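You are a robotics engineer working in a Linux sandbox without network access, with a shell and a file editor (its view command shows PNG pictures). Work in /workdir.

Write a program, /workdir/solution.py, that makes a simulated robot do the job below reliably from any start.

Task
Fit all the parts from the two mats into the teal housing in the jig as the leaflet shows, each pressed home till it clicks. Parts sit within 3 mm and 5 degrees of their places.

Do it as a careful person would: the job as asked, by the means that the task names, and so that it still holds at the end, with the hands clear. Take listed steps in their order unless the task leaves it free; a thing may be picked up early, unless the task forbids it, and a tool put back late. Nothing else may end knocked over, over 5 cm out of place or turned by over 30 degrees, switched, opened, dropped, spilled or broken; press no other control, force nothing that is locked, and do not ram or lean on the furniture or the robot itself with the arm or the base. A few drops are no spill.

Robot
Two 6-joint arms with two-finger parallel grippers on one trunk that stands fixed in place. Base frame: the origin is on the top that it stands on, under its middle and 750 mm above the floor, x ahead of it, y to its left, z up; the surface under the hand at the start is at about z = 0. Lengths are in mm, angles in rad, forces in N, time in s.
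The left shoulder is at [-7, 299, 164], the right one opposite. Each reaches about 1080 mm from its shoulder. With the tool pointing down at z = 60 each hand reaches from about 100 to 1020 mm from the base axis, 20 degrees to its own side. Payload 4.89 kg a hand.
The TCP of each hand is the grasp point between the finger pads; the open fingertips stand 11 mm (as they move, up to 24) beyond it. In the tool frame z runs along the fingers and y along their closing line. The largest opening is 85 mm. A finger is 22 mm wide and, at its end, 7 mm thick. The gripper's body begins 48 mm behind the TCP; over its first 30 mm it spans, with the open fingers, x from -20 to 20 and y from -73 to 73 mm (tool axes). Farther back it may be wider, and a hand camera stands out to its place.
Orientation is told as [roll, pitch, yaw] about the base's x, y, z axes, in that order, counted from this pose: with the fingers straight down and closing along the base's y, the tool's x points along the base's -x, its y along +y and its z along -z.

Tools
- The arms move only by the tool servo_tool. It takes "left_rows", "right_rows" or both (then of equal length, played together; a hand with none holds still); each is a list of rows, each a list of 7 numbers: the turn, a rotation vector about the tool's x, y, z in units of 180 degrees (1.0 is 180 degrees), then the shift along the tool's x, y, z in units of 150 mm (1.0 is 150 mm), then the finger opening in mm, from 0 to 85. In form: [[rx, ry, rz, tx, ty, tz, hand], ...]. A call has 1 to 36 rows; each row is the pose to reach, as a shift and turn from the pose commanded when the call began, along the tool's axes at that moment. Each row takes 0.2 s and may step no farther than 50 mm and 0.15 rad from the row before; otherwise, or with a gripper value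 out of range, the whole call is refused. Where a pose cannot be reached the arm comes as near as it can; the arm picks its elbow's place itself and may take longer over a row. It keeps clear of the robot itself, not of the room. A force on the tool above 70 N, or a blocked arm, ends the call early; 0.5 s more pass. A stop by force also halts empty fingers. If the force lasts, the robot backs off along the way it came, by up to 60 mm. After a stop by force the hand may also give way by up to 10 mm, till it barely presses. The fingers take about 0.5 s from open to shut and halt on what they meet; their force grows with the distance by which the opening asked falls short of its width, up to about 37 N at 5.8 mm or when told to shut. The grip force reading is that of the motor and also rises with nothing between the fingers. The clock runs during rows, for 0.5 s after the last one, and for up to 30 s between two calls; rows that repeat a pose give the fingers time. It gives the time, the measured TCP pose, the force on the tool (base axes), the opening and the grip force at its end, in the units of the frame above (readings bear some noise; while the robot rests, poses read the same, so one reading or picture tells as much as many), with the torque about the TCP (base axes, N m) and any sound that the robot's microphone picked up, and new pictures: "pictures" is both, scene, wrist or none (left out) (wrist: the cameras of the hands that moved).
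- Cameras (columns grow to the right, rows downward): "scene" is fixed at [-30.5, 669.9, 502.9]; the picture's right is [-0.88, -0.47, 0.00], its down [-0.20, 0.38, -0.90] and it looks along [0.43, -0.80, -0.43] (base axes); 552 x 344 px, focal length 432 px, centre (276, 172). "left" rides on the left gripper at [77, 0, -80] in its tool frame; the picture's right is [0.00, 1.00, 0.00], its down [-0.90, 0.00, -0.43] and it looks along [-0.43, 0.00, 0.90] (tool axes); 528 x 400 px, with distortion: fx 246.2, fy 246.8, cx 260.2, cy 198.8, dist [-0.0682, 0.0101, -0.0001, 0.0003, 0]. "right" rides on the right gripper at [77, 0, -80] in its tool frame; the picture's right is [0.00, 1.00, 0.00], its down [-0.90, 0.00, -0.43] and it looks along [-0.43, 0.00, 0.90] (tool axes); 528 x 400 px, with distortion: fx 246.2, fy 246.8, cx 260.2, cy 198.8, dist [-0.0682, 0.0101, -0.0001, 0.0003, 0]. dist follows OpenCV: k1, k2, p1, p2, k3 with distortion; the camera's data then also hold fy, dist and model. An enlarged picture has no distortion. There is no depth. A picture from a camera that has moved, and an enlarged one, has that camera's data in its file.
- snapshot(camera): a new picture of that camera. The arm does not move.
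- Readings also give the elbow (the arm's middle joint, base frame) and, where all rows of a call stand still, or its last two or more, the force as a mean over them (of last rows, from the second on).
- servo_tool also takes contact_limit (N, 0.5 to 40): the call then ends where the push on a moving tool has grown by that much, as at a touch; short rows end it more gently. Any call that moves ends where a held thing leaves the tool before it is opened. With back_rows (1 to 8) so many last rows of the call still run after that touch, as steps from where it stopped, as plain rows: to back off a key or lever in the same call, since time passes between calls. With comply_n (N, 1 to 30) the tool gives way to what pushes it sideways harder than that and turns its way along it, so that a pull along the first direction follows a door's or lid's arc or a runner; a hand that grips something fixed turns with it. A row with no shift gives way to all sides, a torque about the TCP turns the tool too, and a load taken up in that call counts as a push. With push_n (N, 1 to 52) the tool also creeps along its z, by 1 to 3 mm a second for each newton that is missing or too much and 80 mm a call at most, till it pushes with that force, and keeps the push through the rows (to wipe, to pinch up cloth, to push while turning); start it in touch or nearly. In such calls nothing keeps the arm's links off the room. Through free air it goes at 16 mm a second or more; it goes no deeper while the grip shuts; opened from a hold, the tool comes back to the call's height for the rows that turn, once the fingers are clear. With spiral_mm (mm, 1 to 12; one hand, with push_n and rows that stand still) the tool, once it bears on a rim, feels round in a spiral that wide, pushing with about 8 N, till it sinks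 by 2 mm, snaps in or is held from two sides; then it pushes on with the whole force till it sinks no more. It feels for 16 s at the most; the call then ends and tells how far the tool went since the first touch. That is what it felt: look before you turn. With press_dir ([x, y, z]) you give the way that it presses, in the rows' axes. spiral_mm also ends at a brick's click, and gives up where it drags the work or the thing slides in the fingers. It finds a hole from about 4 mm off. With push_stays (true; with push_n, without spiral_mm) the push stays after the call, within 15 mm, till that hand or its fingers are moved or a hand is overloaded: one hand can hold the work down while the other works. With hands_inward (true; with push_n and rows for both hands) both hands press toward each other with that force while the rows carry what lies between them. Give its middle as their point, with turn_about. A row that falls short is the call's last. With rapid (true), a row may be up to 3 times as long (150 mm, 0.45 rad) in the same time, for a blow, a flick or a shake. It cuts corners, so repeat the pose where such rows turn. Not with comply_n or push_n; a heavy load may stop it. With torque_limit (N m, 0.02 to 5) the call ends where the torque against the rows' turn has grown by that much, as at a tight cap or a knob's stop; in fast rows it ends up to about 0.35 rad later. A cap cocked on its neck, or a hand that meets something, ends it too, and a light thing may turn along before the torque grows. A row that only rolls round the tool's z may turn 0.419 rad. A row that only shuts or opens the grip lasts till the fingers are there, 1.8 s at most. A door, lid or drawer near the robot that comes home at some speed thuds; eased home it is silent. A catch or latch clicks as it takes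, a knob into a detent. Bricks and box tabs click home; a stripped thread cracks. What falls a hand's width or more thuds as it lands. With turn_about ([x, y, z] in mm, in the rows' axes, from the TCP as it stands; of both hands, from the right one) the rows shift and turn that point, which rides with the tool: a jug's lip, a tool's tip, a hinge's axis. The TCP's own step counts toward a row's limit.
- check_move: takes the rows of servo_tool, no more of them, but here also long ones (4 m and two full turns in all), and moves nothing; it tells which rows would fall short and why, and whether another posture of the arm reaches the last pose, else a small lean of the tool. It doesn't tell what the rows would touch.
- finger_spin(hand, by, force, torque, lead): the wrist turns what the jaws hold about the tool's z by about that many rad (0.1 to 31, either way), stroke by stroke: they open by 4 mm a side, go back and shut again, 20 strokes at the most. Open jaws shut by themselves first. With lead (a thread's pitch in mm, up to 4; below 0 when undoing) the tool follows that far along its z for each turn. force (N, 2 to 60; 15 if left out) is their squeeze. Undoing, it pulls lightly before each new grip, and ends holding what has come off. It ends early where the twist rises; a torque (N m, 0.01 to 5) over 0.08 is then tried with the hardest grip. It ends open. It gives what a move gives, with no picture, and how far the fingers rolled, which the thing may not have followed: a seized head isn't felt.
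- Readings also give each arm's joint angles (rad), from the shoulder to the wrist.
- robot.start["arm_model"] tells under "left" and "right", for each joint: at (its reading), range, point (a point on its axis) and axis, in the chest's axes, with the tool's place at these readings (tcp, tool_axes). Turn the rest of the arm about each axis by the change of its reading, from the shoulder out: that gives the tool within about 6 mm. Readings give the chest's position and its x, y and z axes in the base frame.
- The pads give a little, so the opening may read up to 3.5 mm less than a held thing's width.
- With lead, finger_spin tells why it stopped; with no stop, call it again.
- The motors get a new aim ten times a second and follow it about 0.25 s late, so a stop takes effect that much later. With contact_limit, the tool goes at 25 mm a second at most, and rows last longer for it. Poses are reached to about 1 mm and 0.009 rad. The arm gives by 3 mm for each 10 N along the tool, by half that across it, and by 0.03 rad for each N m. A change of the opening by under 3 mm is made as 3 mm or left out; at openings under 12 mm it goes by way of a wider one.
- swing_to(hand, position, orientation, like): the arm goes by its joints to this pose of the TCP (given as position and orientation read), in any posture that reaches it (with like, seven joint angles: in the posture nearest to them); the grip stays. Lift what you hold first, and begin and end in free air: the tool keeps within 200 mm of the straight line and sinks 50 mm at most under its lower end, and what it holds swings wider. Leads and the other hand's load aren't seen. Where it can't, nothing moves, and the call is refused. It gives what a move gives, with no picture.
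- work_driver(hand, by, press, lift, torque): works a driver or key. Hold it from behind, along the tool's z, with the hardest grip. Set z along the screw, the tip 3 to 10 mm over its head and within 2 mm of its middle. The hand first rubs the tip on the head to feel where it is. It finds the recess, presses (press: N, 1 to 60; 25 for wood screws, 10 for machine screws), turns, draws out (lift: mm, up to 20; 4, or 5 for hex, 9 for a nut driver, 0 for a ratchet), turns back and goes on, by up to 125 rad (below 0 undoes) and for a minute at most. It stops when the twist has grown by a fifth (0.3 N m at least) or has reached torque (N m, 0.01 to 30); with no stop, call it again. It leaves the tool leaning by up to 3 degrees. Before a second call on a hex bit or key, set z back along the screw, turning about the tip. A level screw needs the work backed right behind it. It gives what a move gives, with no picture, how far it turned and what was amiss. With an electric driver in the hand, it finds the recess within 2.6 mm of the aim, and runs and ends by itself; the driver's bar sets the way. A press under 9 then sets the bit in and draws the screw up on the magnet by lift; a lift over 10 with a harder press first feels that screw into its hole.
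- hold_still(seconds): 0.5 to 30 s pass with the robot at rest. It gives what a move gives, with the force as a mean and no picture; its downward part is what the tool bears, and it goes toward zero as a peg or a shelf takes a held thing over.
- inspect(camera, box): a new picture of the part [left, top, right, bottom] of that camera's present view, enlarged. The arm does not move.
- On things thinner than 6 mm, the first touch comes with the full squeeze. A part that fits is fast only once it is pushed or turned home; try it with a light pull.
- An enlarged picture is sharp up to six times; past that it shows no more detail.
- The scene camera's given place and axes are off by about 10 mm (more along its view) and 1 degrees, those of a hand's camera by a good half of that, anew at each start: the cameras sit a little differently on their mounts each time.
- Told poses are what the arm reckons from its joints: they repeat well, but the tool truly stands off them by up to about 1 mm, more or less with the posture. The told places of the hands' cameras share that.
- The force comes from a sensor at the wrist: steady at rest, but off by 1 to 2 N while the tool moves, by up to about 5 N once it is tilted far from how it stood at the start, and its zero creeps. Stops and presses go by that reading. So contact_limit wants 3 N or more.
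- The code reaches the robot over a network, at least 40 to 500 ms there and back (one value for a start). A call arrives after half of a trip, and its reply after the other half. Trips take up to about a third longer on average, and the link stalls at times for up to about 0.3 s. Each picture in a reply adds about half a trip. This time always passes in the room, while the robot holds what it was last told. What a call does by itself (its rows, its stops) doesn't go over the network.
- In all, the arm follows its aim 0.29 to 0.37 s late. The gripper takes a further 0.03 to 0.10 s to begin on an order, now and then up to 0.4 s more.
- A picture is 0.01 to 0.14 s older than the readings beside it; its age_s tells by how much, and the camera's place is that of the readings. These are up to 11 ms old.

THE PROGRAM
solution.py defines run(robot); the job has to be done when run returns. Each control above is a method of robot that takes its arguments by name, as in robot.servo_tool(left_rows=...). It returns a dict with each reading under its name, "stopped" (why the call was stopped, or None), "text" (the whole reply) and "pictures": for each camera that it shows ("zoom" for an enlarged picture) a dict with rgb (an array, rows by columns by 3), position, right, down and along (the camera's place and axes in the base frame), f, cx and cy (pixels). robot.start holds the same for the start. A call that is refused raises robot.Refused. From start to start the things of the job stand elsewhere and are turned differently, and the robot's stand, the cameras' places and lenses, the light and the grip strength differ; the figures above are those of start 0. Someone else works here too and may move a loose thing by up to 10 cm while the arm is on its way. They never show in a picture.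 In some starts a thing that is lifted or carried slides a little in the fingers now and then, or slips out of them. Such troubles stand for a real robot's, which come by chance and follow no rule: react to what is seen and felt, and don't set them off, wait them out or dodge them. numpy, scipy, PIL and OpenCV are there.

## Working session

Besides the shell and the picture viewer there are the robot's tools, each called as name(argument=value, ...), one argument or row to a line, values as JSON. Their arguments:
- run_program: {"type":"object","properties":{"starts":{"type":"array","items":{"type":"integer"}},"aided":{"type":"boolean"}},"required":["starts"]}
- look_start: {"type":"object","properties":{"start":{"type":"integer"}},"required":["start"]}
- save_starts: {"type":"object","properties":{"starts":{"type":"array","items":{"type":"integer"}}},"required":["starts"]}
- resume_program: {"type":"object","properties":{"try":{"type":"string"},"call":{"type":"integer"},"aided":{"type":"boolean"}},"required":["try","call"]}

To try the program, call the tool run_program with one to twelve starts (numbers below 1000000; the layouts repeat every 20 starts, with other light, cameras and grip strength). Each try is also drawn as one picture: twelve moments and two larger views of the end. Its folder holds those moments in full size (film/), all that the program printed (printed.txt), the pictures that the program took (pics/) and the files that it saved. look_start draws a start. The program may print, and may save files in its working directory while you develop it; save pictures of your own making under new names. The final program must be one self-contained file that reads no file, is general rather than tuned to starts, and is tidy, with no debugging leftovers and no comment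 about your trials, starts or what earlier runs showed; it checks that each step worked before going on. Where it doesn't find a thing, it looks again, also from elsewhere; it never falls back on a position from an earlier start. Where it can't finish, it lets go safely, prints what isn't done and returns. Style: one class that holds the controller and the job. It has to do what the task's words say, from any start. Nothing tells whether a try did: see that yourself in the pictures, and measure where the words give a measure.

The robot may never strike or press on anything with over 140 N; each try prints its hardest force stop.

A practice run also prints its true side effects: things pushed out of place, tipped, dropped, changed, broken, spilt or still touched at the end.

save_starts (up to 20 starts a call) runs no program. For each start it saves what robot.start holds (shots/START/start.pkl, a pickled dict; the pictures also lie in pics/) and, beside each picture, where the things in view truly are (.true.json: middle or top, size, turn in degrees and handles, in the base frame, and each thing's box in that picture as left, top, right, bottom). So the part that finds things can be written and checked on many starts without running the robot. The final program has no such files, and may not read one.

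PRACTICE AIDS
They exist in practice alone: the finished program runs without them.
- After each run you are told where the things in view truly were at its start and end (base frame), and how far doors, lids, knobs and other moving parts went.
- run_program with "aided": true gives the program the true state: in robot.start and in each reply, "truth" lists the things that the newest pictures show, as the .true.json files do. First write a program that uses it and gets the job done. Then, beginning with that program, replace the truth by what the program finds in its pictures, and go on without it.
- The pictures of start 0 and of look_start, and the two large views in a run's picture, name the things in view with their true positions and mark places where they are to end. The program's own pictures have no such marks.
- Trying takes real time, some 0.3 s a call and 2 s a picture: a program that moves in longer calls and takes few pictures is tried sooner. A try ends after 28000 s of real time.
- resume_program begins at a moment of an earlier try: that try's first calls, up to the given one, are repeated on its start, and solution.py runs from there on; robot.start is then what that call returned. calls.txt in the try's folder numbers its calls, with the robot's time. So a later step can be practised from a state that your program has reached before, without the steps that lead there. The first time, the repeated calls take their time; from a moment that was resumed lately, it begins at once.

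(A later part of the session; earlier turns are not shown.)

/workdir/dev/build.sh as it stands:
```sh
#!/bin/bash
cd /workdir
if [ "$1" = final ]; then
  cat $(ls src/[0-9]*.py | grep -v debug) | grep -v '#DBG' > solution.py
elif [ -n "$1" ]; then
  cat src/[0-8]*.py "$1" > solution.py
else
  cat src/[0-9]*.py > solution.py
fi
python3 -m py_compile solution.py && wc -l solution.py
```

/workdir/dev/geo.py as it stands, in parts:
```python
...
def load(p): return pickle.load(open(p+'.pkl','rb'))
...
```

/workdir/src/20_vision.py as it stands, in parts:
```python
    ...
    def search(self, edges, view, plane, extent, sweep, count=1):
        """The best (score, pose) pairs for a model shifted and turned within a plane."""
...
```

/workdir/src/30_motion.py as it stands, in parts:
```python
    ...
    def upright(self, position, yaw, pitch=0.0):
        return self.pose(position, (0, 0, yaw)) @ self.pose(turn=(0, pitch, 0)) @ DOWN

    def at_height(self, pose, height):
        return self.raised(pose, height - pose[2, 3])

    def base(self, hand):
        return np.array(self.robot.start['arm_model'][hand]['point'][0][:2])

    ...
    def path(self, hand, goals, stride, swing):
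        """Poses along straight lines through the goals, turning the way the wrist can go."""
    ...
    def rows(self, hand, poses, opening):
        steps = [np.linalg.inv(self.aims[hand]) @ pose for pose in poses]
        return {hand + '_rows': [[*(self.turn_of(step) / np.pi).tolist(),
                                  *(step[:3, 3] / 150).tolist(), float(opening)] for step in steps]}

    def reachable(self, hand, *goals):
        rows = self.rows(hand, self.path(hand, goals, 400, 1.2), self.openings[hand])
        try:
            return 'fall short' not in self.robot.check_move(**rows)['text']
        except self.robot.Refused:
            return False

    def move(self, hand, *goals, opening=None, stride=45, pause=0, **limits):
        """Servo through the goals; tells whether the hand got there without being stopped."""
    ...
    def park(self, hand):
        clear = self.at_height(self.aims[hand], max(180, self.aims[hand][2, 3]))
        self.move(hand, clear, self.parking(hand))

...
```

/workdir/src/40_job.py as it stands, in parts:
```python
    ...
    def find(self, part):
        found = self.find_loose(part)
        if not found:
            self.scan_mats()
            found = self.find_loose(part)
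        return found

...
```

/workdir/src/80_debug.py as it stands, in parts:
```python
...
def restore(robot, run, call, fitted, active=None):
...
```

resume_program(
  try="013_start0",
  call=80,
)

```text
start 0: the program ran to its end; ended at 102 s after 4 calls; force stops 0; side effects: none; picture: runs/014_start0/film.png
truly, at the start (base frame, mm): main camera middle [362.0, 87.0, 15.0], turned -91.0 degrees; wide-angle camera middle [362.0, 141.0, 14.0], turned -91.0 degrees; earpiece speaker middle [363.0, 193.0, 14.0], turned -91.0 degrees; selfie camera middle [363.0, 241.0, 14.0], turned -91.0 degrees; headphone socket middle [285.0, 244.0, 14.0], turned -91.0 degrees; mainboard middle [388.0, -229.0, 13.0], turned -88.0 degrees; battery pack middle [274.0, 98.0, 14.0], turned -91.0 degrees; side key module middle [304.0, -264.0, 13.0], turned -88.0 degrees; aerial module middle [306.0, -312.0, 13.0], turned -88.0 degrees; buzzer motor middle [178.0, 145.0, 13.0], turned -91.0 degrees; loudspeaker middle [178.0, 89.0, 14.0], turned -91.0 degrees; charging board middle [198.0, -237.0, 14.0], turned -88.0 degrees; card reader middle [391.0, -296.0, 12.0], turned -88.0 degrees; shield can middle [393.0, -350.0, 12.0], turned -88.0 degrees; charging coil middle [285.0, 182.0, 12.0], turned -91.0 degrees; link board middle [292.0, -217.0, 12.0], turned -88.0 degrees
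truly, at the end (base frame, mm): main camera middle [362.0, 87.0, 15.0], turned -91.0 degrees; wide-angle camera middle [362.0, 141.0, 14.0], turned -91.0 degrees; earpiece speaker middle [363.0, 193.0, 14.0], turned -91.0 degrees; selfie camera middle [363.0, 241.0, 14.0], turned -91.0 degrees; headphone socket middle [285.0, 244.0, 14.0], turned -91.0 degrees; mainboard middle [388.0, -229.0, 13.0], turned -88.0 degrees; battery pack middle [274.0, 98.0, 14.0], turned -91.0 degrees; side key module middle [304.0, -264.0, 13.0], turned -88.0 degrees; aerial module middle [306.0, -312.0, 13.0], turned -88.0 degrees; loudspeaker middle [178.0, 89.0, 14.0], turned -91.0 degrees; charging board middle [198.0, -237.0, 14.0], turned -88.0 degrees; card reader middle [391.0, -296.0, 12.0], turned -88.0 degrees; shield can middle [393.0, -350.0, 12.0], turned -88.0 degrees; charging coil middle [285.0, 182.0, 12.0], turned -91.0 degrees; link board middle [292.0, -217.0, 12.0], turned -88.0 degrees; short cover plate middle [208.0, -318.0, 12.0], turned -88.0 degrees
0.0 9.67 [([198.0, -236.0, 62.0], np.float64(-0.25)), ([198.0, -236.0, 34.0], np.float64(-0.25)), ([198.0, -236.0, 62.0], np.float64(-0.25)), ([244.0, -84.0, 62.0], np.float64(-0.71)), ([244.0, -84.0, 35.0], np.float64(-0.71))]
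right hand would fall short: row 2 (row 2: the arm would meet the robot's body; short by 15.0 mm and 0.0 rad; another posture of the arm reaches the last pose)
3.1 9.67 [([243.0, -236.0, 62.0], np.float64(0.82)), ([220.0, -236.0, 62.0], np.float64(1.86)), ([198.0, -236.0, 62.0], np.float64(2.89)), ([198.0, -236.0, 34.0], np.float64(2.89)), ([198.0, -236.0, 62.0], np.float64(2.89)), ([244.0, -84.0, 62.0], np.float64(2.43)), ([244.0, -84.0, 35.0], np.float64(2.43))]
right hand would fall short: row 3, 4, 5, 6, 7 (row 3: joint 6 at its end (1 is at the shoulder); short by 3.0 mm and 0.332 rad; another posture of the arm reaches the last pose)
1.6 9.719999999999999 [([231.0, -236.0, 62.0], np.float64(0.55)), ([198.0, -236.0, 62.0], np.float64(1.32)), ([198.0, -236.0, 35.0], np.float64(1.32)), ([198.0, -236.0, 62.0], np.float64(1.32)), ([244.0, -84.0, 62.0], np.float64(0.86)), ([244.0, -84.0, 36.0], np.float64(0.86))]
right hand would fall short: row 3 (row 3: the arm would meet the robot's body; short by 15.0 mm and 0.0 rad; another posture of the arm reaches the last pose)
-1.6 9.719999999999999 [([231.0, -236.0, 62.0], np.float64(-1.02)), ([198.0, -236.0, 62.0], np.float64(-1.82)), ([198.0, -236.0, 35.0], np.float64(-1.82)), ([198.0, -236.0, 62.0], np.float64(-1.82)), ([244.0, -84.0, 62.0], np.float64(-2.28)), ([244.0, -84.0, 36.0], np.float64(-2.28))]
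right hand would fall short: row 3 (row 3: the arm would meet the robot's body; short by 15.0 mm and 0.0 rad; another posture of the arm reaches the last pose)
```

```bash
cd /workdir && python3 - <<'EOF'
import pickle,numpy as np,json,glob
s=pickle.load(open('shots/0/start.pkl','rb'))
np.set_printoptions(precision=3,suppress=True)
for h in ('left','right'):
    print(h); 
    for k,v in s['arm_model'][h].items(): print(' ',k,v)
for n in range(20):
    T={}
    for f in glob.glob(f'shots/{n}/pics/*.true.json'):
        d=json.load(open(f))
        for t in (d if isinstance(d,list) else d.get('things',d.get('truth',[]))):
            T[t['name']]=t
    near=[]
    for k,t in T.items():
        m=t.get('middle')
        if m is None: continue
        d=min(np.hypot(m[0]-60,m[1]-420),np.hypot(m[0]-60,m[1]+420))
        if d<262: near.append((k[:14],m[:2],round(d)))
    print(n,near)
EOF
cat > dev/e1.py <<'EOF'

def run(robot):
    self, P = restore(robot, '013', 80, 0, 'right')
    hand = 'right'
    print(self.reading['right_joint angles'])
    def ask(hand, goal):
        poses = self.path(hand, [self.at_height(goal, 120), goal], 400, 1.2)
        t = robot.check_move(**self.rows(hand, poses, 50))['text']
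        return t[t.find('row'):][:230]
    for r in (140, 170, 200, 230, 245, 260):
        for b in (0.3, 0.9, 1.4):
            p = self.base(hand) + r * np.array([np.cos(b), np.sin(b)])
            print(r, b, p.round(), ask(hand, self.upright((*p, 34), b - 0.6)))
    for p in ((198, -236), (208, -318), (150, -300), (153, -330)):
        for yaw in (0, -1.57, 1.57, 3.14):
            print('left', p, yaw, ask('left', self.upright((*p, 34), yaw)))
EOF
dev/build.sh dev/e1.py
```

```text
left
  at [0.50457, 0.13352, 0.0, 1.55404, 1.68704, 1.5708, 0.50545]
  range [[-2.96706, 2.96706], [-1.65806, 1.95477], [0.0, 0.0], [0.03491, 2.86234], [-1.15192, 4.76475], [-2.96706, 2.96706], [-3.05433, 3.05433]]
  point [[60.0, 420.0, 0.0], [-6.7, 299.2, 0.0], [-6.7, 299.2, 0.0], [106.2, 386.5, 421.2], [447.0, 198.3, 375.6], [385.5, 87.1, 375.6], [473.0, 38.8, 275.5]]
  axis [[0.0, 0.0, -1.0], [0.4835, 0.8753, 0.0], [0.0, 0.0, 0.0], [0.4835, 0.8753, 0.0], [-0.4835, -0.8753, 0.0], [0.8753, -0.4835, -0.0006], [0.0004, -0.0003, 1.0]]
  slides [False, False, False, False, False, False, False]
  tcp [473.0, 38.8, 133.5]
  tool_axes [[-1.0, -0.0008, 0.0004], [-0.0008, 1.0, 0.0003], [-0.0004, 0.0003, -1.0]]
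right
  at [-0.43668, -0.13125, 0.0, 1.71932, 1.5886, 1.56992, -0.43808]
  range [[-2.96706, 2.96706], [-1.65806, 1.95477], [0.0, 0.0], [0.03491, 2.86234], [-1.15192, 4.76475], [-2.96706, 2.96706], [-3.05433, 3.05433]]
  point [[60.0, -420.0, 0.0], [118.4, -295.0, 0.0], [118.4, -295.0, 0.0], [12.5, -390.1, 421.4], [367.7, -555.9, 414.6], [421.4, -440.8, 414.6], [512.1, -483.1, 314.7]]
  axis [[0.0, 0.0, 1.0], [0.423, 0.9061, 0.0], [0.0, 0.0, 0.0], [0.423, 0.9061, 0.0], [-0.423, -0.9061, 0.0], [-0.9061, 0.423, -0.0005], [0.0008, 0.0005, -1.0]]
  slides [False, False, False, False, False, False, False]
  tcp [512.2, -483.0, 172.6]
  tool_axes [[-1.0, -0.0013, -0.0008], [-0.0013, 1.0, 0.0005], [0.0008, 0.0005, -1.0]]
0 []
1 []
2 []
3 []
4 []
5 []
6 []
7 []
8 []
9 []
10 []
11 []
12 []
13 []
14 []
15 []
16 []
17 []
18 []
19 []
1004 solution.py
```

resume_program(
  try="013_start0",
  call=80,
)

```text
start 0: the program ran to its end; ended at 107 s after 34 calls; force stops 0; side effects: none; picture: runs/015_start0/film.png
truly, at the start (base frame, mm): main camera middle [362.0, 87.0, 15.0], turned -91.0 degrees; wide-angle camera middle [362.0, 141.0, 14.0], turned -91.0 degrees; earpiece speaker middle [363.0, 193.0, 14.0], turned -91.0 degrees; selfie camera middle [363.0, 241.0, 14.0], turned -91.0 degrees; headphone socket middle [285.0, 244.0, 14.0], turned -91.0 degrees; mainboard middle [388.0, -229.0, 13.0], turned -88.0 degrees; battery pack middle [274.0, 98.0, 14.0], turned -91.0 degrees; side key module middle [304.0, -264.0, 13.0], turned -88.0 degrees; aerial module middle [306.0, -312.0, 13.0], turned -88.0 degrees; buzzer motor middle [178.0, 145.0, 13.0], turned -91.0 degrees; loudspeaker middle [178.0, 89.0, 14.0], turned -91.0 degrees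; charging board middle [198.0, -237.0, 14.0], turned -88.0 degrees; card reader middle [391.0, -296.0, 12.0], turned -88.0 degrees; shield can middle [393.0, -350.0, 12.0], turned -88.0 degrees; charging coil middle [285.0, 182.0, 12.0], turned -91.0 degrees; link board middle [292.0, -217.0, 12.0], turned -88.0 degrees
truly, at the end (base frame, mm): selfie camera middle [363.0, 241.0, 14.0], turned -91.0 degrees; mainboard middle [388.0, -229.0, 13.0], turned -88.0 degrees; side key module middle [304.0, -264.0, 13.0], turned -88.0 degrees; aerial module middle [306.0, -312.0, 13.0], turned -88.0 degrees; loudspeaker middle [178.0, 89.0, 14.0], turned -91.0 degrees; charging board middle [198.0, -237.0, 14.0], turned -88.0 degrees; shield can middle [393.0, -350.0, 12.0], turned -88.0 degrees; link board middle [292.0, -217.0, 12.0], turned -88.0 degrees; short cover plate middle [208.0, -318.0, 12.0], turned -88.0 degrees; parts mat middle [299.0, -296.0, 6.0], turned -88.0 degrees; teal housing middle [308.0, -70.0, 15.0], turned -90.0 degrees; scuffed housing middle [473.0, -70.0, 5.0], turned 3.0 degrees; leaflet middle [614.0, -70.0, 133.0], turned -90.0 degrees; parts mat middle [270.0, 160.0, 6.0], turned -91.0 degrees
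the other arm; short by 85.0 mm and 0.209 rad; no clear posture reaches the last pose from here; it does with the tool turned by [-0.262, 0.0, 0.0] rad about the base axes)
left (198, -236) 1.57 row 3, 4 (row 3: the arm would meet the other arm; short by 73.0 mm and 0.087 rad; no clear posture reaches the last pose from here; it does with the tool turned by [-0.262, 0.0, 0.0] rad about the base axes)
left (198, -236) 3.14 row 4, 5 (row 4: the arm would meet the other arm; short by 73.0 mm and 1.693 rad; no clear posture reaches the last pose from here; it does with the tool turned by [-0.262, 0.0, 0.0] rad about the base axes)
left (208, -318) 0 row 3, 4 (row 3: the arm would meet the other arm; short by 164.0 mm and 0.105 rad; no clear posture reaches the last pose from here)
left (208, -318) -1.57 row 3, 4 (row 3: the arm would meet the other arm; short by 182.0 mm and 0.401 rad; no clear posture reaches the last pose from here)
left (208, -318) 1.57 row 3, 4 (row 3: the arm would meet the other arm; short by 221.0 mm and 0.227 rad; no clear posture reaches the last pose from here)
left (208, -318) 3.14 row 4, 5 (row 4: the arm would meet the other arm; short by 163.0 mm and 3.491 rad; no clear posture reaches the last pose from here)
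left (150, -300) 0 row 3, 4 (row 3: the arm would meet the other arm; short by 132.0 mm and 0.07 rad; no clear posture reaches the last pose from here)
left (150, -300) -1.57 row 3, 4 (row 3: the arm would meet the other arm; short by 135.0 mm and 0.297 rad; no clear posture reaches the last pose from here)
left (150, -300) 1.57 row 3, 4 (row 3: the arm would meet the other arm; short by 133.0 mm and 0.122 rad; no clear posture reaches the last pose from here)
left (150, -300) 3.14 row 4, 5 (row 4: the arm would meet the other arm; short by 132.0 mm and 2.845 rad; no clear posture reaches the last pose from here)
left (153, -330) 0 row 3, 4 (row 3: the arm would meet the other arm; short by 165.0 mm and 0.105 rad; no clear posture reaches the last pose from here)
left (153, -330) -1.57 row 3, 4 (row 3: the arm would meet the other arm; short by 168.0 mm and 0.367 rad; no clear posture reaches the last pose from here)
left (153, -330) 1.57 row 3, 4 (row 3: the arm would meet the other arm; short by 184.0 mm and 0.175 rad; no clear posture reaches the last pose from here)
left (153, -330) 3.14 row 4, 5 (row 4: the arm would meet the other arm; short by 164.0 mm and 3.421 rad; no clear posture reaches the last pose from here)
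```

```bash
cd /workdir && cat runs/015*/printed.txt | cut -c1-260
```

```text
[0.223, -0.379, 0.0, 2.655, 2.274, 1.567, 0.223]
140 0.3 [ 194. -379.] row 1, 2 (row 1: the arm would meet the robot's body; short by 112.0 mm and 0.209 rad; no clear posture reaches the last pose from here)
140 0.9 [ 147. -310.] row 1, 2 (row 1: the arm would meet the robot's body; short by 96.0 mm and 0.192 rad; no clear posture reaches the last pose from here)
140 1.4 [  84. -282.] row 1, 2 (row 1: the arm would meet the robot's body; short by 135.0 mm and 0.559 rad; no clear posture reaches the last pose from here)
170 0.3 [ 222. -370.] row 1, 2 (row 1: the arm would meet the robot's body; short by 85.0 mm and 0.175 rad; no clear posture reaches the last pose from here; it does with the tool turned by [-0.506, 0.157, 0.0] rad about the base axes)
170 0.9 [ 166. -287.] row 1, 2 (row 1: the arm would meet the robot's body; short by 63.0 mm and 0.157 rad; no clear posture reaches the last pose from here; it does with the tool turned by [-0.506, -0.157, 0.0] rad about the base axes)
170 1.4 [  89. -252.] row 1, 2 (row 1: the arm would meet the robot's body; short by 115.0 mm and 0.489 rad; no clear posture reaches the last pose from here; it does with the tool turned by [-0.367, -0.384, 0.0] rad about the base axes)
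200 0.3 [ 251. -361.] row 1, 2 (row 1: the arm would meet the robot's body; short by 43.0 mm and 0.087 rad; no clear posture reaches the last pose from here; it does with the tool turned by [-0.122, 0.227, 0.0] rad about the base axes)
200 0.9 [ 184. -263.] row 1, 2 (row 1: the arm would meet the robot's body; short by 24.0 mm and 0.07 rad; no clear posture reaches the last pose from here; it does with the tool turned by [-0.227, 0.122, 0.0] rad about the base axes)
200 1.4 [  94. -223.] row 1, 2 (row 1: the arm would meet the robot's body; short by 82.0 mm and 0.349 rad; no clear posture reaches the last pose from here; it does with the tool turned by [-0.262, 0.0, 0.0] rad about the base axes)
230 0.3 [ 280. -352.] row 2 (row 2: the arm would meet the robot's body; short by 16.0 mm and 0.0 rad; no clear posture reaches the last pose from here; it does with the tool turned by [-0.244, 0.07, 0.0] rad about the base axes)
230 0.9 [ 203. -240.] row 2 (row 2: the arm would meet the robot's body; short by 15.0 mm and 0.0 rad; no clear posture reaches the last pose from here; it does with the tool turned by [-0.244, -0.07, 0.0] rad about the base axes)
230 1.4 [  99. -193.] row 2 (row 2: the arm would meet the robot's body; short by 15.0 mm and 0.0 rad; no clear posture reaches the last pose from here; it does with the tool turned by [-0.175, -0.192, 0.0] rad about the base axes)
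245 0.3 [ 294. -348.] row is in reach
245 0.9 [ 212. -228.] row is in reach
245 1.4 [ 102. -179.] row is in reach
260 0.3 [ 308. -343.] row is in reach
260 0.9 [ 222. -216.] row is in reach
260 1.4 [ 104. -164.] row is in reach
left (198, -236) 0 row 3, 4 (row 3: the arm would meet the other arm; short by 72.0 mm and 0.052 rad; no clear posture reaches the last pose from here; it does with the tool turned by [-0.262, 0.0, 0.0] rad about the base axes)
left (198, -236) -1.57 row 3, 4 (row 3: the arm would meet the other arm; short by 85.0 mm and 0.209 rad; no clear posture reaches the last pose from here; it does with the tool turned by [-0.262, 0.0, 0.0] rad about the base axes)
left (198, -236) 1.57 row 3, 4 (row 3: the arm would meet the other arm; short by 73.0 mm and 0.087 rad; no clear posture reaches the last pose from here; it does with the tool turned by [-0.262, 0.0, 0.0] rad about the base axes)
left (198, -236) 3.14 row 4, 5 (row 4: the arm would meet the other arm; short by 73.0 mm and 1.693 rad; no clear posture reaches the last pose from here; it does with the tool turned by [-0.262, 0.0, 0.0] rad about the base axes)
left (208, -318) 0 row 3, 4 (row 3: the arm would meet the other arm; short by 164.0 mm and 0.105 rad; no clear posture reaches the last pose from here)
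left (208, -318) -1.57 row 3, 4 (row 3: the arm would meet the other arm; short by 182.0 mm and 0.401 rad; no clear posture reaches the last pose from here)
left (208, -318) 1.57 row 3, 4 (row 3: the arm would meet the other arm; short by 221.0 mm and 0.227 rad; no clear posture reaches the last pose from here)
left (208, -318) 3.14 row 4, 5 (row 4: the arm would meet the other arm; short by 163.0 mm and 3.491 rad; no clear posture reaches the last pose from here)
left (150, -300) 0 row 3, 4 (row 3: the arm would meet the other arm; short by 132.0 mm and 0.07 rad; no clear posture reaches the last pose from here)
left (150, -300) -1.57 row 3, 4 (row 3: the arm would meet the other arm; short by 135.0 mm and 0.297 rad; no clear posture reaches the last pose from here)
left (150, -300) 1.57 row 3, 4 (row 3: the arm would meet the other arm; short by 133.0 mm and 0.122 rad; no clear posture reaches the last pose from here)
left (150, -300) 3.14 row 4, 5 (row 4: the arm would meet the other arm; short by 132.0 mm and 2.845 rad; no clear posture reaches the last pose from here)
left (153, -330) 0 row 3, 4 (row 3: the arm would meet the other arm; short by 165.0 mm and 0.105 rad; no clear posture reaches the last pose from here)
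left (153, -330) -1.57 row 3, 4 (row 3: the arm would meet the other arm; short by 168.0 mm and 0.367 rad; no clear posture reaches the last pose from here)
left (153, -330) 1.57 row 3, 4 (row 3: the arm would meet the other arm; short by 184.0 mm and 0.175 rad; no clear posture reaches the last pose from here)
left (153, -330) 3.14 row 4, 5 (row 4: the arm would meet the other arm; short by 164.0 mm and 3.421 rad; no clear posture reaches the last pose from here)
```

```bash
cd /workdir && ls shots/0 shots/0/pics && head -c 900 shots/0/pics/000_left.true.json
```

```text
shots/0:
pics
start.pkl

shots/0/pics:
000_left.json
000_left.png
000_left.true.json
000_right.json
000_right.png
000_right.true.json
000_scene.json
000_scene.png
000_scene.true.json
{"time_s": 0.0, "things": [{"name": "main camera", "centre": [362.0, 87.0, 15.0], "size": [18.0, 18.0, 7.0], "yaw": -91.0, "tilt": 0, "foot_top_z": [11.0, 18.0], "box": [287, 51, 302, 66]}, {"name": "wide-angle camera", "centre": [362.0, 141.0, 14.0], "size": [14.0, 14.0, 6.0], "yaw": -91.0, "tilt": 0, "foot_top_z": [11.0, 18.0], "box": [328, 54, 341, 66]}, {"name": "earpiece speaker", "centre": [363.0, 193.0, 14.0], "size": [18.0, 10.0, 5.0], "yaw": -91.0, "tilt": 0, "foot_top_z": [11.0, 16.0], "box": [364, 57, 380, 67]}, {"name": "selfie camera", "centre": [363.0, 241.0, 14.0], "size": [11.0, 11.0, 5.0], "yaw": -91.0, "tilt": 0, "foot_top_z": [11.0, 16.0], "box": [400, 59, 411, 69]}, {"name": "headphone socket", "centre": [285.0, 244.0, 14.0], "size": [8.0, 15.0, 5.0], "yaw": -91.0, "tilt": 0, "foot_top_z": [11.0, 16.0], "box": [415, -11, 427, 4]}, {"name": "mainboard", "centre": [388.
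```

```bash
cd /workdir && python3 - <<'EOF'
import numpy as np,json,glob
for n in range(20):
    T={}
    for f in glob.glob(f'shots/{n}/pics/*.true.json'):
        for t in json.load(open(f))['things']:
            T[(t['name'],round(t['centre'][1]))]=t
    near=[]
    for (k,_),t in T.items():
        m=t['centre']
        d=min(np.hypot(m[0]-60,m[1]-420),np.hypot(m[0]-60,m[1]+420))
        if d<252 and k!='parts mat': near.append((k[:11],[int(v) for v in m[:2]],round(d)))
    y0=[t['centre'][1] for (k,_),t in T.items() if k.startswith('teal')]
    print(n,y0,len(T),near)
EOF
cat > dev/e1.py <<'EOF'

def run(robot):
    self, P = restore(robot, '013', 80, 0, 'right')
    def ask(hand, goal):
        poses = self.path(hand, [self.at_height(goal, 120), goal], 400, 1.2)
        t = robot.check_move(**self.rows(hand, poses, 50))['text']
        return t[t.find('row'):].replace('the arm would meet','meet').replace('no clear posture reaches the last pose from here','none')[:150]
    for bearing, r, z in ((-0.6, 400, 320), (-1.3, 400, 400)):
        spot = self.base('right') + r * np.array([np.cos(bearing), np.sin(bearing)])
        goal = self.upright((*spot, z), bearing)
        print('PARK', bearing, self.reachable('right', goal))
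        if bearing == -0.6: self.park('right')
        else: self.move('right', goal)
        print(self.reading['right_joint angles'], self.reading['right_elbow'])
        for p in ((198, -236), (208, -318), (150, -300), (153, -330), (200, -380), (120, -240)):
            for yaw in (0, -1.57):
                print('left', p, yaw, ask('left', self.upright((*p, 34), yaw)))
EOF
dev/build.sh dev/e1.py
```

```text
0 [] 16 [('charging bo', [198, -237], 229)]
1 [] 16 [('charging bo', [226, -249], 238)]
2 [] 16 [('long cover ', [210, 262], 218)]
3 [] 16 [('aerial modu', [287, -361], 235), ('charging bo', [199, -264], 209)]
4 [] 16 []
5 [] 16 [('charging bo', [231, -254], 238), ('short cover', [244, -335], 203)]
6 [] 16 [('buzzer moto', [243, 263], 241), ('long cover ', [249, 341], 205)]
7 [] 16 [('buzzer moto', [217, 228], 248)]
8 [] 16 [('buzzer moto', [198, 251], 218)]
9 [] 16 [('charging bo', [220, -264], 223), ('short cover', [240, -344], 195)]
10 [-120.0] 16 [('charging bo', [205, -336], 168), ('short cover', [233, -413], 173)]
11 [30.0] 11 [('short cover', [150, -206], 232), ('long cover ', [224, 342], 182)]
12 [] 16 [('charging bo', [244, -255], 247)]
13 [] 16 [('short cover', [215, -264], 220), ('long cover ', [196, 285], 192)]
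14 [] 16 [('long cover ', [245, 344], 200)]
15 [] 16 [('side key mo', [261, 315], 227), ('link board', [244, 361], 193), ('short cover', [172, 251], 203)]
16 [] 16 [('long cover ', [186, 317], 163)]
17 [] 16 [('charging bo', [214, -252], 228)]
18 [] 16 []
19 [] 16 [('headphone s', [281, 336], 236), ('buzzer moto', [190, 223], 236), ('charging bo', [126, -193], 236), ('short cover', [169, -263], 191)]
1005 solution.py
```

resume_program(
  try="013_start0",
  call=80,
)

```text
start 0: the program ran to its end; ended at 112 s after 28 calls; force stops 0; side effects: none; picture: runs/016_start0/film.png
truly, at the start (base frame, mm): main camera middle [362.0, 87.0, 15.0], turned -91.0 degrees; wide-angle camera middle [362.0, 141.0, 14.0], turned -91.0 degrees; earpiece speaker middle [363.0, 193.0, 14.0], turned -91.0 degrees; selfie camera middle [363.0, 241.0, 14.0], turned -91.0 degrees; headphone socket middle [285.0, 244.0, 14.0], turned -91.0 degrees; mainboard middle [388.0, -229.0, 13.0], turned -88.0 degrees; battery pack middle [274.0, 98.0, 14.0], turned -91.0 degrees; side key module middle [304.0, -264.0, 13.0], turned -88.0 degrees; aerial module middle [306.0, -312.0, 13.0], turned -88.0 degrees; buzzer motor middle [178.0, 145.0, 13.0], turned -91.0 degrees; loudspeaker middle [178.0, 89.0, 14.0], turned -91.0 degrees; charging board middle [198.0, -237.0, 14.0], turned -88.0 degrees; card reader middle [391.0, -296.0, 12.0], turned -88.0 degrees; shield can middle [393.0, -350.0, 12.0], turned -88.0 degrees; charging coil middle [285.0, 182.0, 12.0], turned -91.0 degrees; link board middle [292.0, -217.0, 12.0], turned -88.0 degrees
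truly, at the end (base frame, mm): selfie camera middle [363.0, 241.0, 14.0], turned -91.0 degrees; loudspeaker middle [178.0, 89.0, 14.0], turned -91.0 degrees; charging board middle [198.0, -237.0, 14.0], turned -88.0 degrees; link board middle [292.0, -217.0, 12.0], turned -88.0 degrees; short cover plate middle [208.0, -318.0, 12.0], turned -88.0 degrees; keypad middle [262.0, -850.0, 23.0], turned -90.0 degrees; phone cover middle [288.0, -850.0, 22.0], turned -90.0 degrees; keypad phone middle [288.0, -850.0, 15.0], turned -90.0 degrees; display bezel middle [313.0, -850.0, 22.0], turned -90.0 degrees; cracked display middle [315.0, -850.0, 22.0], turned -90.0 degrees; spare display middle [273.0, -725.0, 13.0], turned -90.0 degrees; parts mat middle [328.0, -680.0, 6.0], turned -90.0 degrees
318) 0 row 3, 4 (row 3: meet the other arm; short by 124.0 mm and 0.07 rad; none)
left (208, -318) -1.57 row 3, 4 (row 3: meet the other arm; short by 113.0 mm and 0.244 rad; none)
left (150, -300) 0 row 3, 4 (row 3: meet the other arm; short by 129.0 mm and 0.07 rad; none)
left (150, -300) -1.57 row 3, 4 (row 3: meet the other arm; short by 122.0 mm and 0.262 rad; none)
left (153, -330) 0 row 3, 4 (row 3: meet the other arm; short by 160.0 mm and 0.087 rad; none)
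left (153, -330) -1.57 row 3, 4 (row 3: meet the other arm; short by 149.0 mm and 0.314 rad; none)
left (200, -380) 0 row 3, 4 (row 3: meet the other arm; short by 184.0 mm and 0.105 rad; none)
left (200, -380) -1.57 row 3, 4 (row 3: meet the other arm; short by 180.0 mm and 0.384 rad; none)
left (120, -240) 0 row 3, 4 (row 3: meet the other arm; short by 63.0 mm and 0.052 rad; none; it does with the tool turned by [-0.262, 0.0, 0.0] rad about the base axes)
left (120, -240) -1.57 row 3, 4 (row 3: meet the other arm; short by 55.0 mm and 0.122 rad; none; it does with the tool turned by [0.0, -0.262, 0.0] rad about the base axes)
PARK -1.3 True
[-1.641, -0.267, 0.0, 1.662, 1.403, 1.573, -0.342] [75.1, -308.8, 573.9]
left (198, -236) 0 row is in reach
left (198, -236) -1.57 row is in reach
left (208, -318) 0 row 3, 4 (row 3: meet the other arm; short by 48.0 mm and 0.035 rad; none; it does with the tool turned by [-0.262, 0.0, 0.0] rad about the base axes)
left (208, -318) -1.57 row 3, 4 (row 3: meet the other arm; short by 45.0 mm and 0.105 rad; none; it does with the tool turned by [-0.262, 0.0, 0.0] rad about the base axes)
left (150, -300) 0 row 3 (row 3: meet the other arm; short by 16.0 mm and 0.017 rad; another posture of the arm reaches the last pose)
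left (150, -300) -1.57 row 3, 4 (row 3: meet the other arm; short by 16.0 mm and 0.035 rad; another posture of the arm reaches the last pose)
left (153, -330) 0 row 3, 4 (row 3: meet the other arm; short by 56.0 mm and 0.035 rad; none; it does with the tool turned by [-0.262, 0.0, 0.0] rad about the base axes)
left (153, -330) -1.57 row 3, 4 (row 3: meet the other arm; short by 52.0 mm and 0.105 rad; none; it does with the tool turned by [-0.524, 0.0, 0.0] rad about the base axes)
left (200, -380) 0 row 3, 4 (row 3: meet the other arm; short by 115.0 mm and 0.07 rad; none)
left (200, -380) -1.57 row 3, 4 (row 3: meet the other arm; short by 108.0 mm and 0.209 rad; none)
left (120, -240) 0 row is in reach
left (120, -240) -1.57 row is in reach
```

```bash
cd /workdir && head -16 runs/016*/printed.txt | cut -c1-200
```

```text
PARK -0.6 True
[-0.944, -0.278, 0.0, 1.874, 1.599, 1.569, -0.342] [-2.9, -322.1, 573.0]
left (198, -236) 0 row 3, 4 (row 3: meet the other arm; short by 52.0 mm and 0.035 rad; none; it does with the tool turned by [-0.524, 0.0, 0.0] rad about the base axes)
left (198, -236) -1.57 row 3, 4 (row 3: meet the other arm; short by 48.0 mm and 0.122 rad; none; it does with the tool turned by [0.0, 0.524, 0.0] rad about the base axes)
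left (208, -318) 0 row 3, 4 (row 3: meet the other arm; short by 124.0 mm and 0.07 rad; none)
left (208, -318) -1.57 row 3, 4 (row 3: meet the other arm; short by 113.0 mm and 0.244 rad; none)
left (150, -300) 0 row 3, 4 (row 3: meet the other arm; short by 129.0 mm and 0.07 rad; none)
left (150, -300) -1.57 row 3, 4 (row 3: meet the other arm; short by 122.0 mm and 0.262 rad; none)
left (153, -330) 0 row 3, 4 (row 3: meet the other arm; short by 160.0 mm and 0.087 rad; none)
left (153, -330) -1.57 row 3, 4 (row 3: meet the other arm; short by 149.0 mm and 0.314 rad; none)
left (200, -380) 0 row 3, 4 (row 3: meet the other arm; short by 184.0 mm and 0.105 rad; none)
left (200, -380) -1.57 row 3, 4 (row 3: meet the other arm; short by 180.0 mm and 0.384 rad; none)
left (120, -240) 0 row 3, 4 (row 3: meet the other arm; short by 63.0 mm and 0.052 rad; none; it does with the tool turned by [-0.262, 0.0, 0.0] rad about the base axes)
left (120, -240) -1.57 row 3, 4 (row 3: meet the other arm; short by 55.0 mm and 0.122 rad; none; it does with the tool turned by [0.0, -0.262, 0.0] rad about the base axes)
PARK -1.3 True
[-1.641, -0.267, 0.0, 1.662, 1.403, 1.573, -0.342] [75.1, -308.8, 573.9]
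```

```bash
cd /workdir && cat > dev/e1.py <<'EOF'

def run(robot):
    self, P = restore(robot, '013', 80, 0, 'right')
    def ask(hand, goal):
        poses = self.path(hand, [self.at_height(goal, 120), goal], 400, 1.2)
        t = robot.check_move(**self.rows(hand, poses, 50))['text']
        if 'in reach' in t: return 'ok'
        import re
        return ('A' if 'other arm' in t else 'B' if 'body' in t else 'J') + re.search(r'short by ([\d]+)', t).group(1) + ('*' if 'another posture' in t else '')
    self.park('right')
    for bearing, r, z in ((-1.3, 350, 400), (-1.6, 350, 400), (-1.9, 350, 400), (-2.2, 350, 400), (-2.5, 350, 400)):
        spot = self.base('right') + r * np.array([np.cos(bearing), np.sin(bearing)])
        goal = self.upright((*spot, z), bearing)
        print('PARK', bearing, self.reachable('right', goal))
        self.move('right', goal)
        print(self.reading['right_joint angles'], self.reading['right_elbow'])
        for p in ((208, -318), (205, -336), (233, -413), (186, -317), (153, -330), (244, -361), (169,-263)):
            print('left', p, [ask('left', self.upright((*p, 34), yaw)) for yaw in (0, -1.57, -3.1, 1.2)])
EOF
dev/build.sh dev/e1.py
```

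```text
1006 solution.py
```

resume_program(
  try="013_start0",
  call=80,
)

```text
start 0: the program ran to its end; ended at 139 s after 151 calls; force stops 0; side effects: none; picture: runs/017_start0/film.png
truly, at the start (base frame, mm): main camera middle [362.0, 87.0, 15.0], turned -91.0 degrees; wide-angle camera middle [362.0, 141.0, 14.0], turned -91.0 degrees; earpiece speaker middle [363.0, 193.0, 14.0], turned -91.0 degrees; selfie camera middle [363.0, 241.0, 14.0], turned -91.0 degrees; headphone socket middle [285.0, 244.0, 14.0], turned -91.0 degrees; mainboard middle [388.0, -229.0, 13.0], turned -88.0 degrees; battery pack middle [274.0, 98.0, 14.0], turned -91.0 degrees; side key module middle [304.0, -264.0, 13.0], turned -88.0 degrees; aerial module middle [306.0, -312.0, 13.0], turned -88.0 degrees; buzzer motor middle [178.0, 145.0, 13.0], turned -91.0 degrees; loudspeaker middle [178.0, 89.0, 14.0], turned -91.0 degrees; charging board middle [198.0, -237.0, 14.0], turned -88.0 degrees; card reader middle [391.0, -296.0, 12.0], turned -88.0 degrees; shield can middle [393.0, -350.0, 12.0], turned -88.0 degrees; charging coil middle [285.0, 182.0, 12.0], turned -91.0 degrees; link board middle [292.0, -217.0, 12.0], turned -88.0 degrees
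truly, at the end (base frame, mm): selfie camera middle [363.0, 241.0, 14.0], turned -91.0 degrees; loudspeaker middle [178.0, 89.0, 14.0], turned -91.0 degrees; charging board middle [198.0, -237.0, 14.0], turned -88.0 degrees; link board middle [292.0, -217.0, 12.0], turned -88.0 degrees; short cover plate middle [208.0, -318.0, 12.0], turned -88.0 degrees
PARK -1.3 True
[-1.695, -0.389, 0.0, 1.738, 1.353, 1.573, -0.394] [87.1, -260.8, 556.9]
left (208, -318) ['A73', 'A73', 'A80', 'A78']
left (205, -336) ['A94', 'A94', 'A95', 'A94']
left (233, -413) ['A192', 'A192', 'A191', 'A192']
left (186, -317) ['A72', 'A72', 'A81', 'A72']
left (153, -330) ['A76', 'A76', 'A85', 'A76']
left (244, -361) ['A107', 'A107', 'A110', 'A114']
left (169, -263) ['ok', 'ok', 'J58*', 'ok']
PARK -1.6 True
[-1.998, -0.386, 0.0, 1.74, 1.354, 1.566, -0.396] [132.9, -278.0, 557.9]
left (208, -318) ['A16*', 'A16*', 'J60*', 'A36']
left (205, -336) ['A36', 'A36', 'J61', 'A53']
left (233, -413) ['A121', 'A121', 'A120', 'A125']
left (186, -317) ['A6*', 'A6*', 'J61*', 'A27']
left (153, -330) ['A17', 'A9', 'J64', 'A47']
left (244, -361) ['A62', 'A62', 'A62', 'A74']
left (169, -263) ['ok', 'ok', 'J58*', 'ok']
PARK -1.9 True
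[-2.295, -0.387, 0.0, 1.742, 1.356, 1.567, -0.394] [171.9, -304.0, 558.0]
left (208, -318) ['ok', 'ok', 'J60*', 'ok']
left (205, -336) ['ok', 'ok', 'J61*', 'A15*']
left (233, -413) ['A65', 'A65', 'J66', 'A82']
left (186, -317) ['ok', 'ok', 'J61*', 'A6']
left (153, -330) ['A9', 'A3', 'J64', 'A41']
left (244, -361) ['A9*', 'A9*', 'J61*', 'A31']
left (169, -263) ['ok', 'ok', 'J58*', 'ok']
PARK -2.2 True
[-2.592, -0.386, 0.0, 1.742, 1.354, 1.573, -0.394] [200.1, -343.2, 558.0]
left (208, -318) ['ok', 'ok', 'J60*', 'ok']
left (205, -336) ['ok', 'ok', 'J61*', 'ok']
left (233, -413) ['A16', 'A10*', 'J66*', 'A41']
left (186, -317) ['ok', 'ok', 'J61*', 'A81']
left (153, -330) ['B19', 'B26', 'J64', 'A35']
left (244, -361) ['ok', 'ok', 'J61*', 'ok']
left (169, -263) ['ok', 'ok', 'J58*', 'ok']
PARK -2.5 True
[-2.894, -0.384, 0.0, 1.738, 1.354, 1.569, -0.393] [215.9, -387.9, 558.0]
left (208, -318) ['ok', 'ok', 'J60*', 'ok']
left (205, -336) ['ok', 'ok', 'J61*', 'ok']
left (233, -413) ['A4', 'ok', 'J66*', 'ok']
left (186, -317) ['ok', 'ok', 'J61*', 'A62']
left (153, -330) ['B19', 'B26', 'J64', 'A31']
left (244, -361) ['ok', 'ok', 'J61*', 'ok']
left (169, -263) ['ok', 'ok', 'J58*', 'ok']
```

```bash
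cd /workdir && cat runs/017*/printed.txt | cut -c1-200; python3 - <<'EOF'
import cv2,numpy as np
ims=[cv2.resize(cv2.imread(f'shots/{n}/pics/000_scene.png'),(345,215),interpolation=cv2.INTER_AREA) for n in range(20)]
for n,i in enumerate(ims): cv2.putText(i,str(n),(4,20),0,.7,(0,255,255),2)
cv2.imwrite('dev/a.png',np.vstack([np.hstack(ims[i:i+4]) for i in range(0,20,4)]))
EOF
```

```text
PARK -1.3 True
[-1.695, -0.389, 0.0, 1.738, 1.353, 1.573, -0.394] [87.1, -260.8, 556.9]
left (208, -318) ['A73', 'A73', 'A80', 'A78']
left (205, -336) ['A94', 'A94', 'A95', 'A94']
left (233, -413) ['A192', 'A192', 'A191', 'A192']
left (186, -317) ['A72', 'A72', 'A81', 'A72']
left (153, -330) ['A76', 'A76', 'A85', 'A76']
left (244, -361) ['A107', 'A107', 'A110', 'A114']
left (169, -263) ['ok', 'ok', 'J58*', 'ok']
PARK -1.6 True
[-1.998, -0.386, 0.0, 1.74, 1.354, 1.566, -0.396] [132.9, -278.0, 557.9]
left (208, -318) ['A16*', 'A16*', 'J60*', 'A36']
left (205, -336) ['A36', 'A36', 'J61', 'A53']
left (233, -413) ['A121', 'A121', 'A120', 'A125']
left (186, -317) ['A6*', 'A6*', 'J61*', 'A27']
left (153, -330) ['A17', 'A9', 'J64', 'A47']
left (244, -361) ['A62', 'A62', 'A62', 'A74']
left (169, -263) ['ok', 'ok', 'J58*', 'ok']
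PARK -1.9 True
[-2.295, -0.387, 0.0, 1.742, 1.356, 1.567, -0.394] [171.9, -304.0, 558.0]
left (208, -318) ['ok', 'ok', 'J60*', 'ok']
left (205, -336) ['ok', 'ok', 'J61*', 'A15*']
left (233, -413) ['A65', 'A65', 'J66', 'A82']
left (186, -317) ['ok', 'ok', 'J61*', 'A6']
left (153, -330) ['A9', 'A3', 'J64', 'A41']
left (244, -361) ['A9*', 'A9*', 'J61*', 'A31']
left (169, -263) ['ok', 'ok', 'J58*', 'ok']
PARK -2.2 True
[-2.592, -0.386, 0.0, 1.742, 1.354, 1.573, -0.394] [200.1, -343.2, 558.0]
left (208, -318) ['ok', 'ok', 'J60*', 'ok']
left (205, -336) ['ok', 'ok', 'J61*', 'ok']
left (233, -413) ['A16', 'A10*', 'J66*', 'A41']
left (186, -317) ['ok', 'ok', 'J61*', 'A81']
left (153, -330) ['B19', 'B26', 'J64', 'A35']
left (244, -361) ['ok', 'ok', 'J61*', 'ok']
left (169, -263) ['ok', 'ok', 'J58*', 'ok']
PARK -2.5 True
[-2.894, -0.384, 0.0, 1.738, 1.354, 1.569, -0.393] [215.9, -387.9, 558.0]
left (208, -318) ['ok', 'ok', 'J60*', 'ok']
left (205, -336) ['ok', 'ok', 'J61*', 'ok']
left (233, -413) ['A4', 'ok', 'J66*', 'ok']
left (186, -317) ['ok', 'ok', 'J61*', 'A62']
left (153, -330) ['B19', 'B26', 'J64', 'A31']
left (244, -361) ['ok', 'ok', 'J61*', 'ok']
left (169, -263) ['ok', 'ok', 'J58*', 'ok']
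```

View /workdir/dev/a.png

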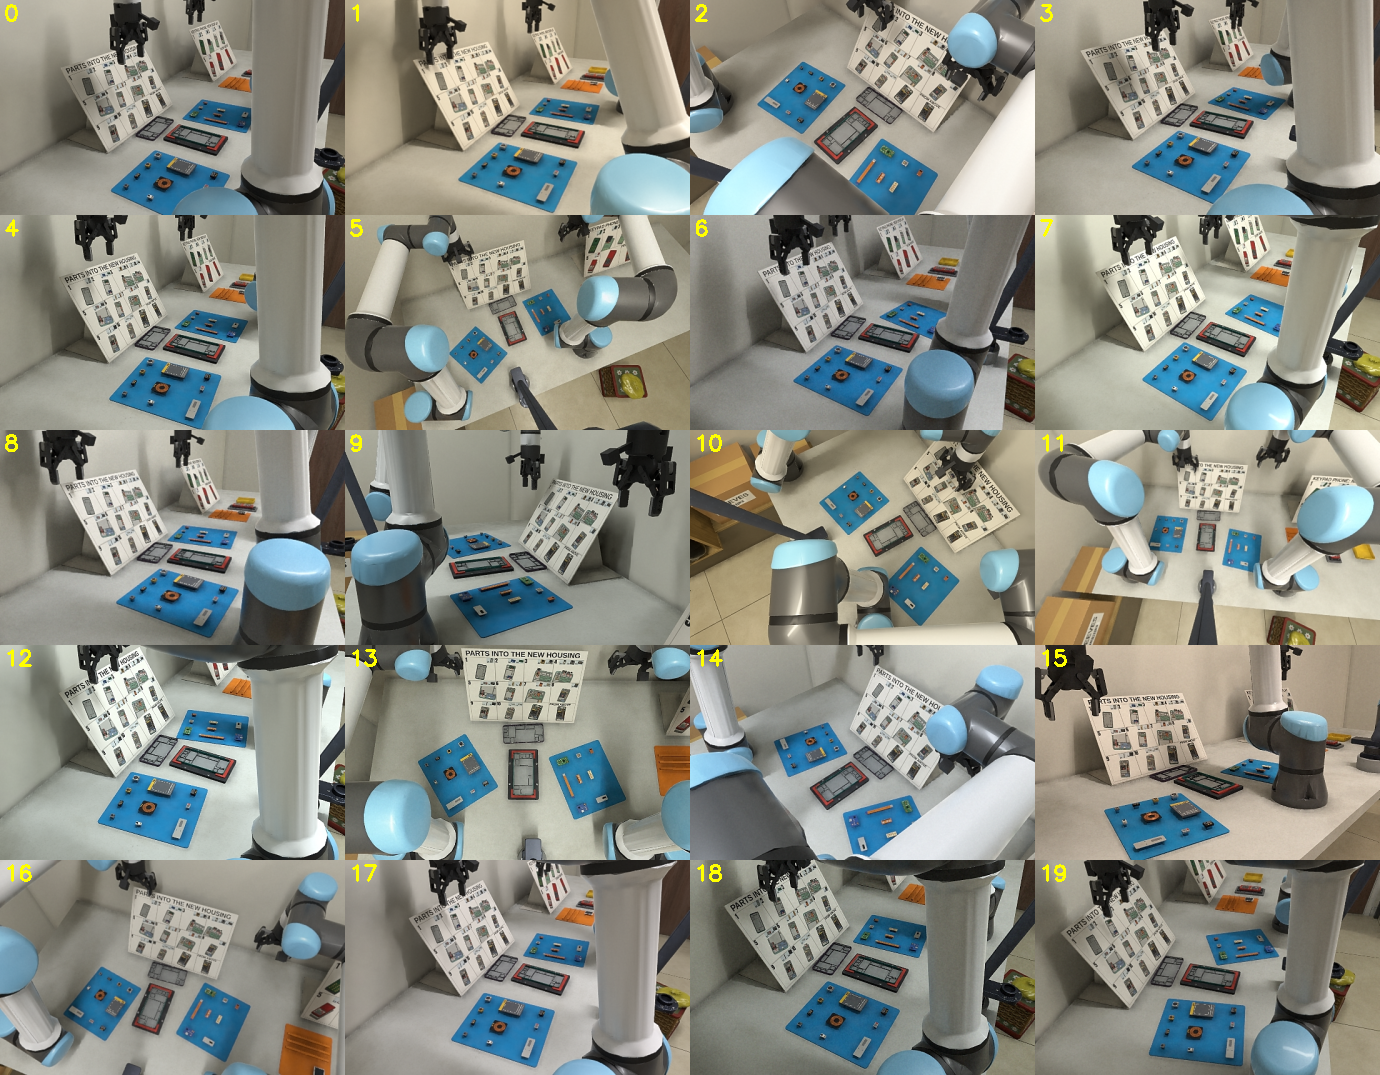

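View /workdir/runs/017_start0/film.png

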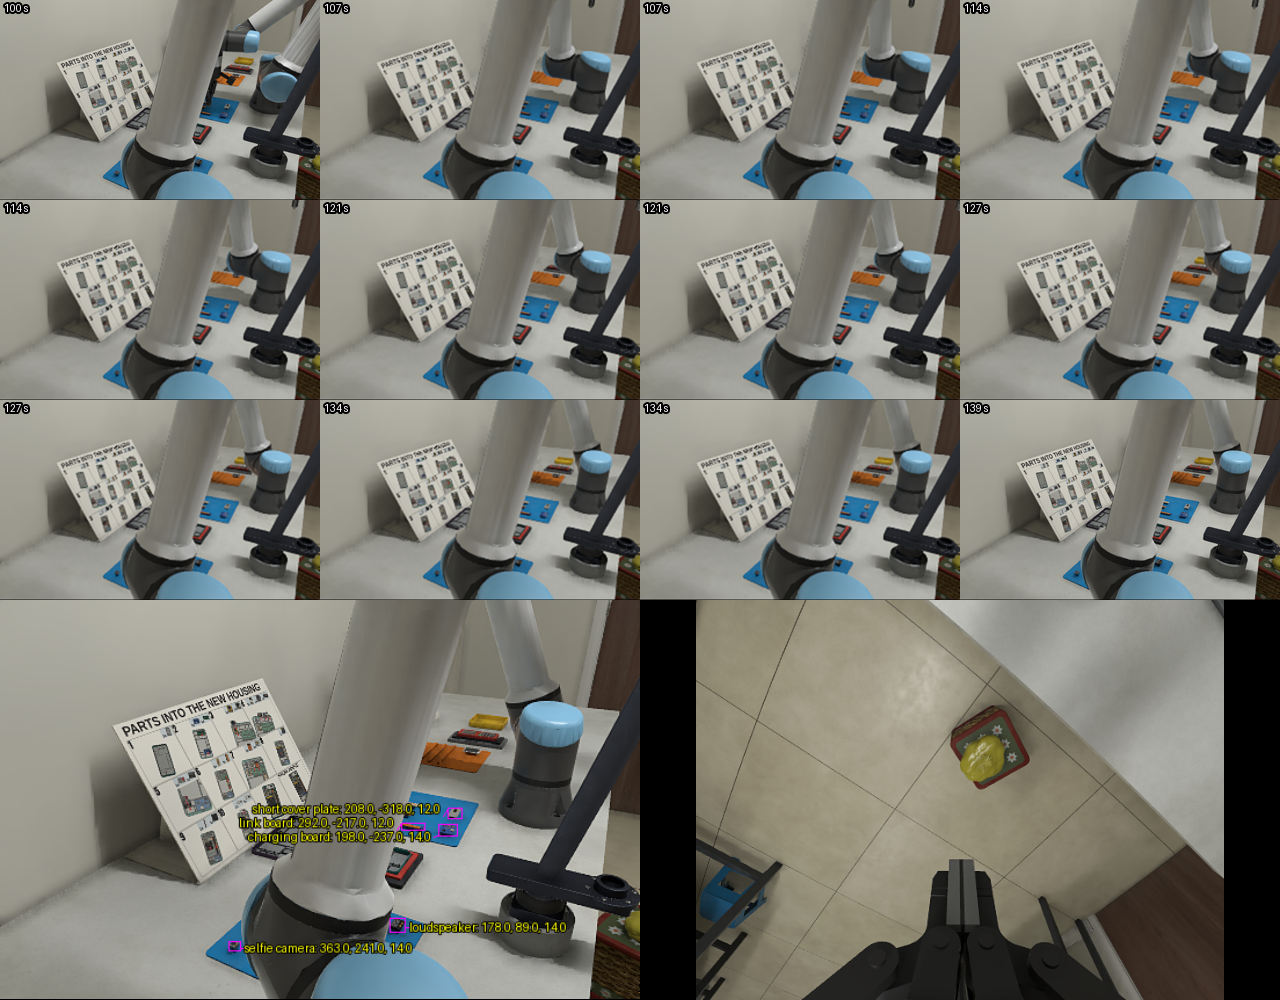

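```bash
cd /workdir && python3 - <<'EOF'
import cv2,numpy as np,json
ims=[]
for n in (14,16,10,5):
    im=cv2.imread(f'shots/{n}/pics/000_scene.png'); c=json.load(open(f'shots/{n}/pics/000_scene.json'))
    R=np.array([c['right'],c['down'],c['along']]); p=np.array(c['position'])
    print(n,p)
    def pr(P):
        q=R@(np.array(P,float)-p); return (int(q[0]/q[2]*c['f']+c['cx']),int(q[1]/q[2]*c['f']+c['cy'])) if q[2]>50 else None
    for y in (500,600,700,800,900):
        for x in range(-100,800,50):
            a=pr((x,y,0))
            if a: cv2.circle(im,a,2,(0,0,255),-1)
        a=pr((400,y,0))
        if a: cv2.putText(im,str(y),a,0,.45,(0,0,200),1)
    cv2.putText(im,str(n),(4,20),0,.7,(0,255,255),2); ims.append(im)
cv2.imwrite('dev/a.png',np.vstack([np.hstack(ims[:2]),np.hstack(ims[2:])]))
EOF
```

```text
14 [  39.3 -428.6  817. ]
16 [  31.4 -130.6  974.8]
10 [  75.8 -336.7  991.2]
5 [ -46.    44.5 1025.2]
```

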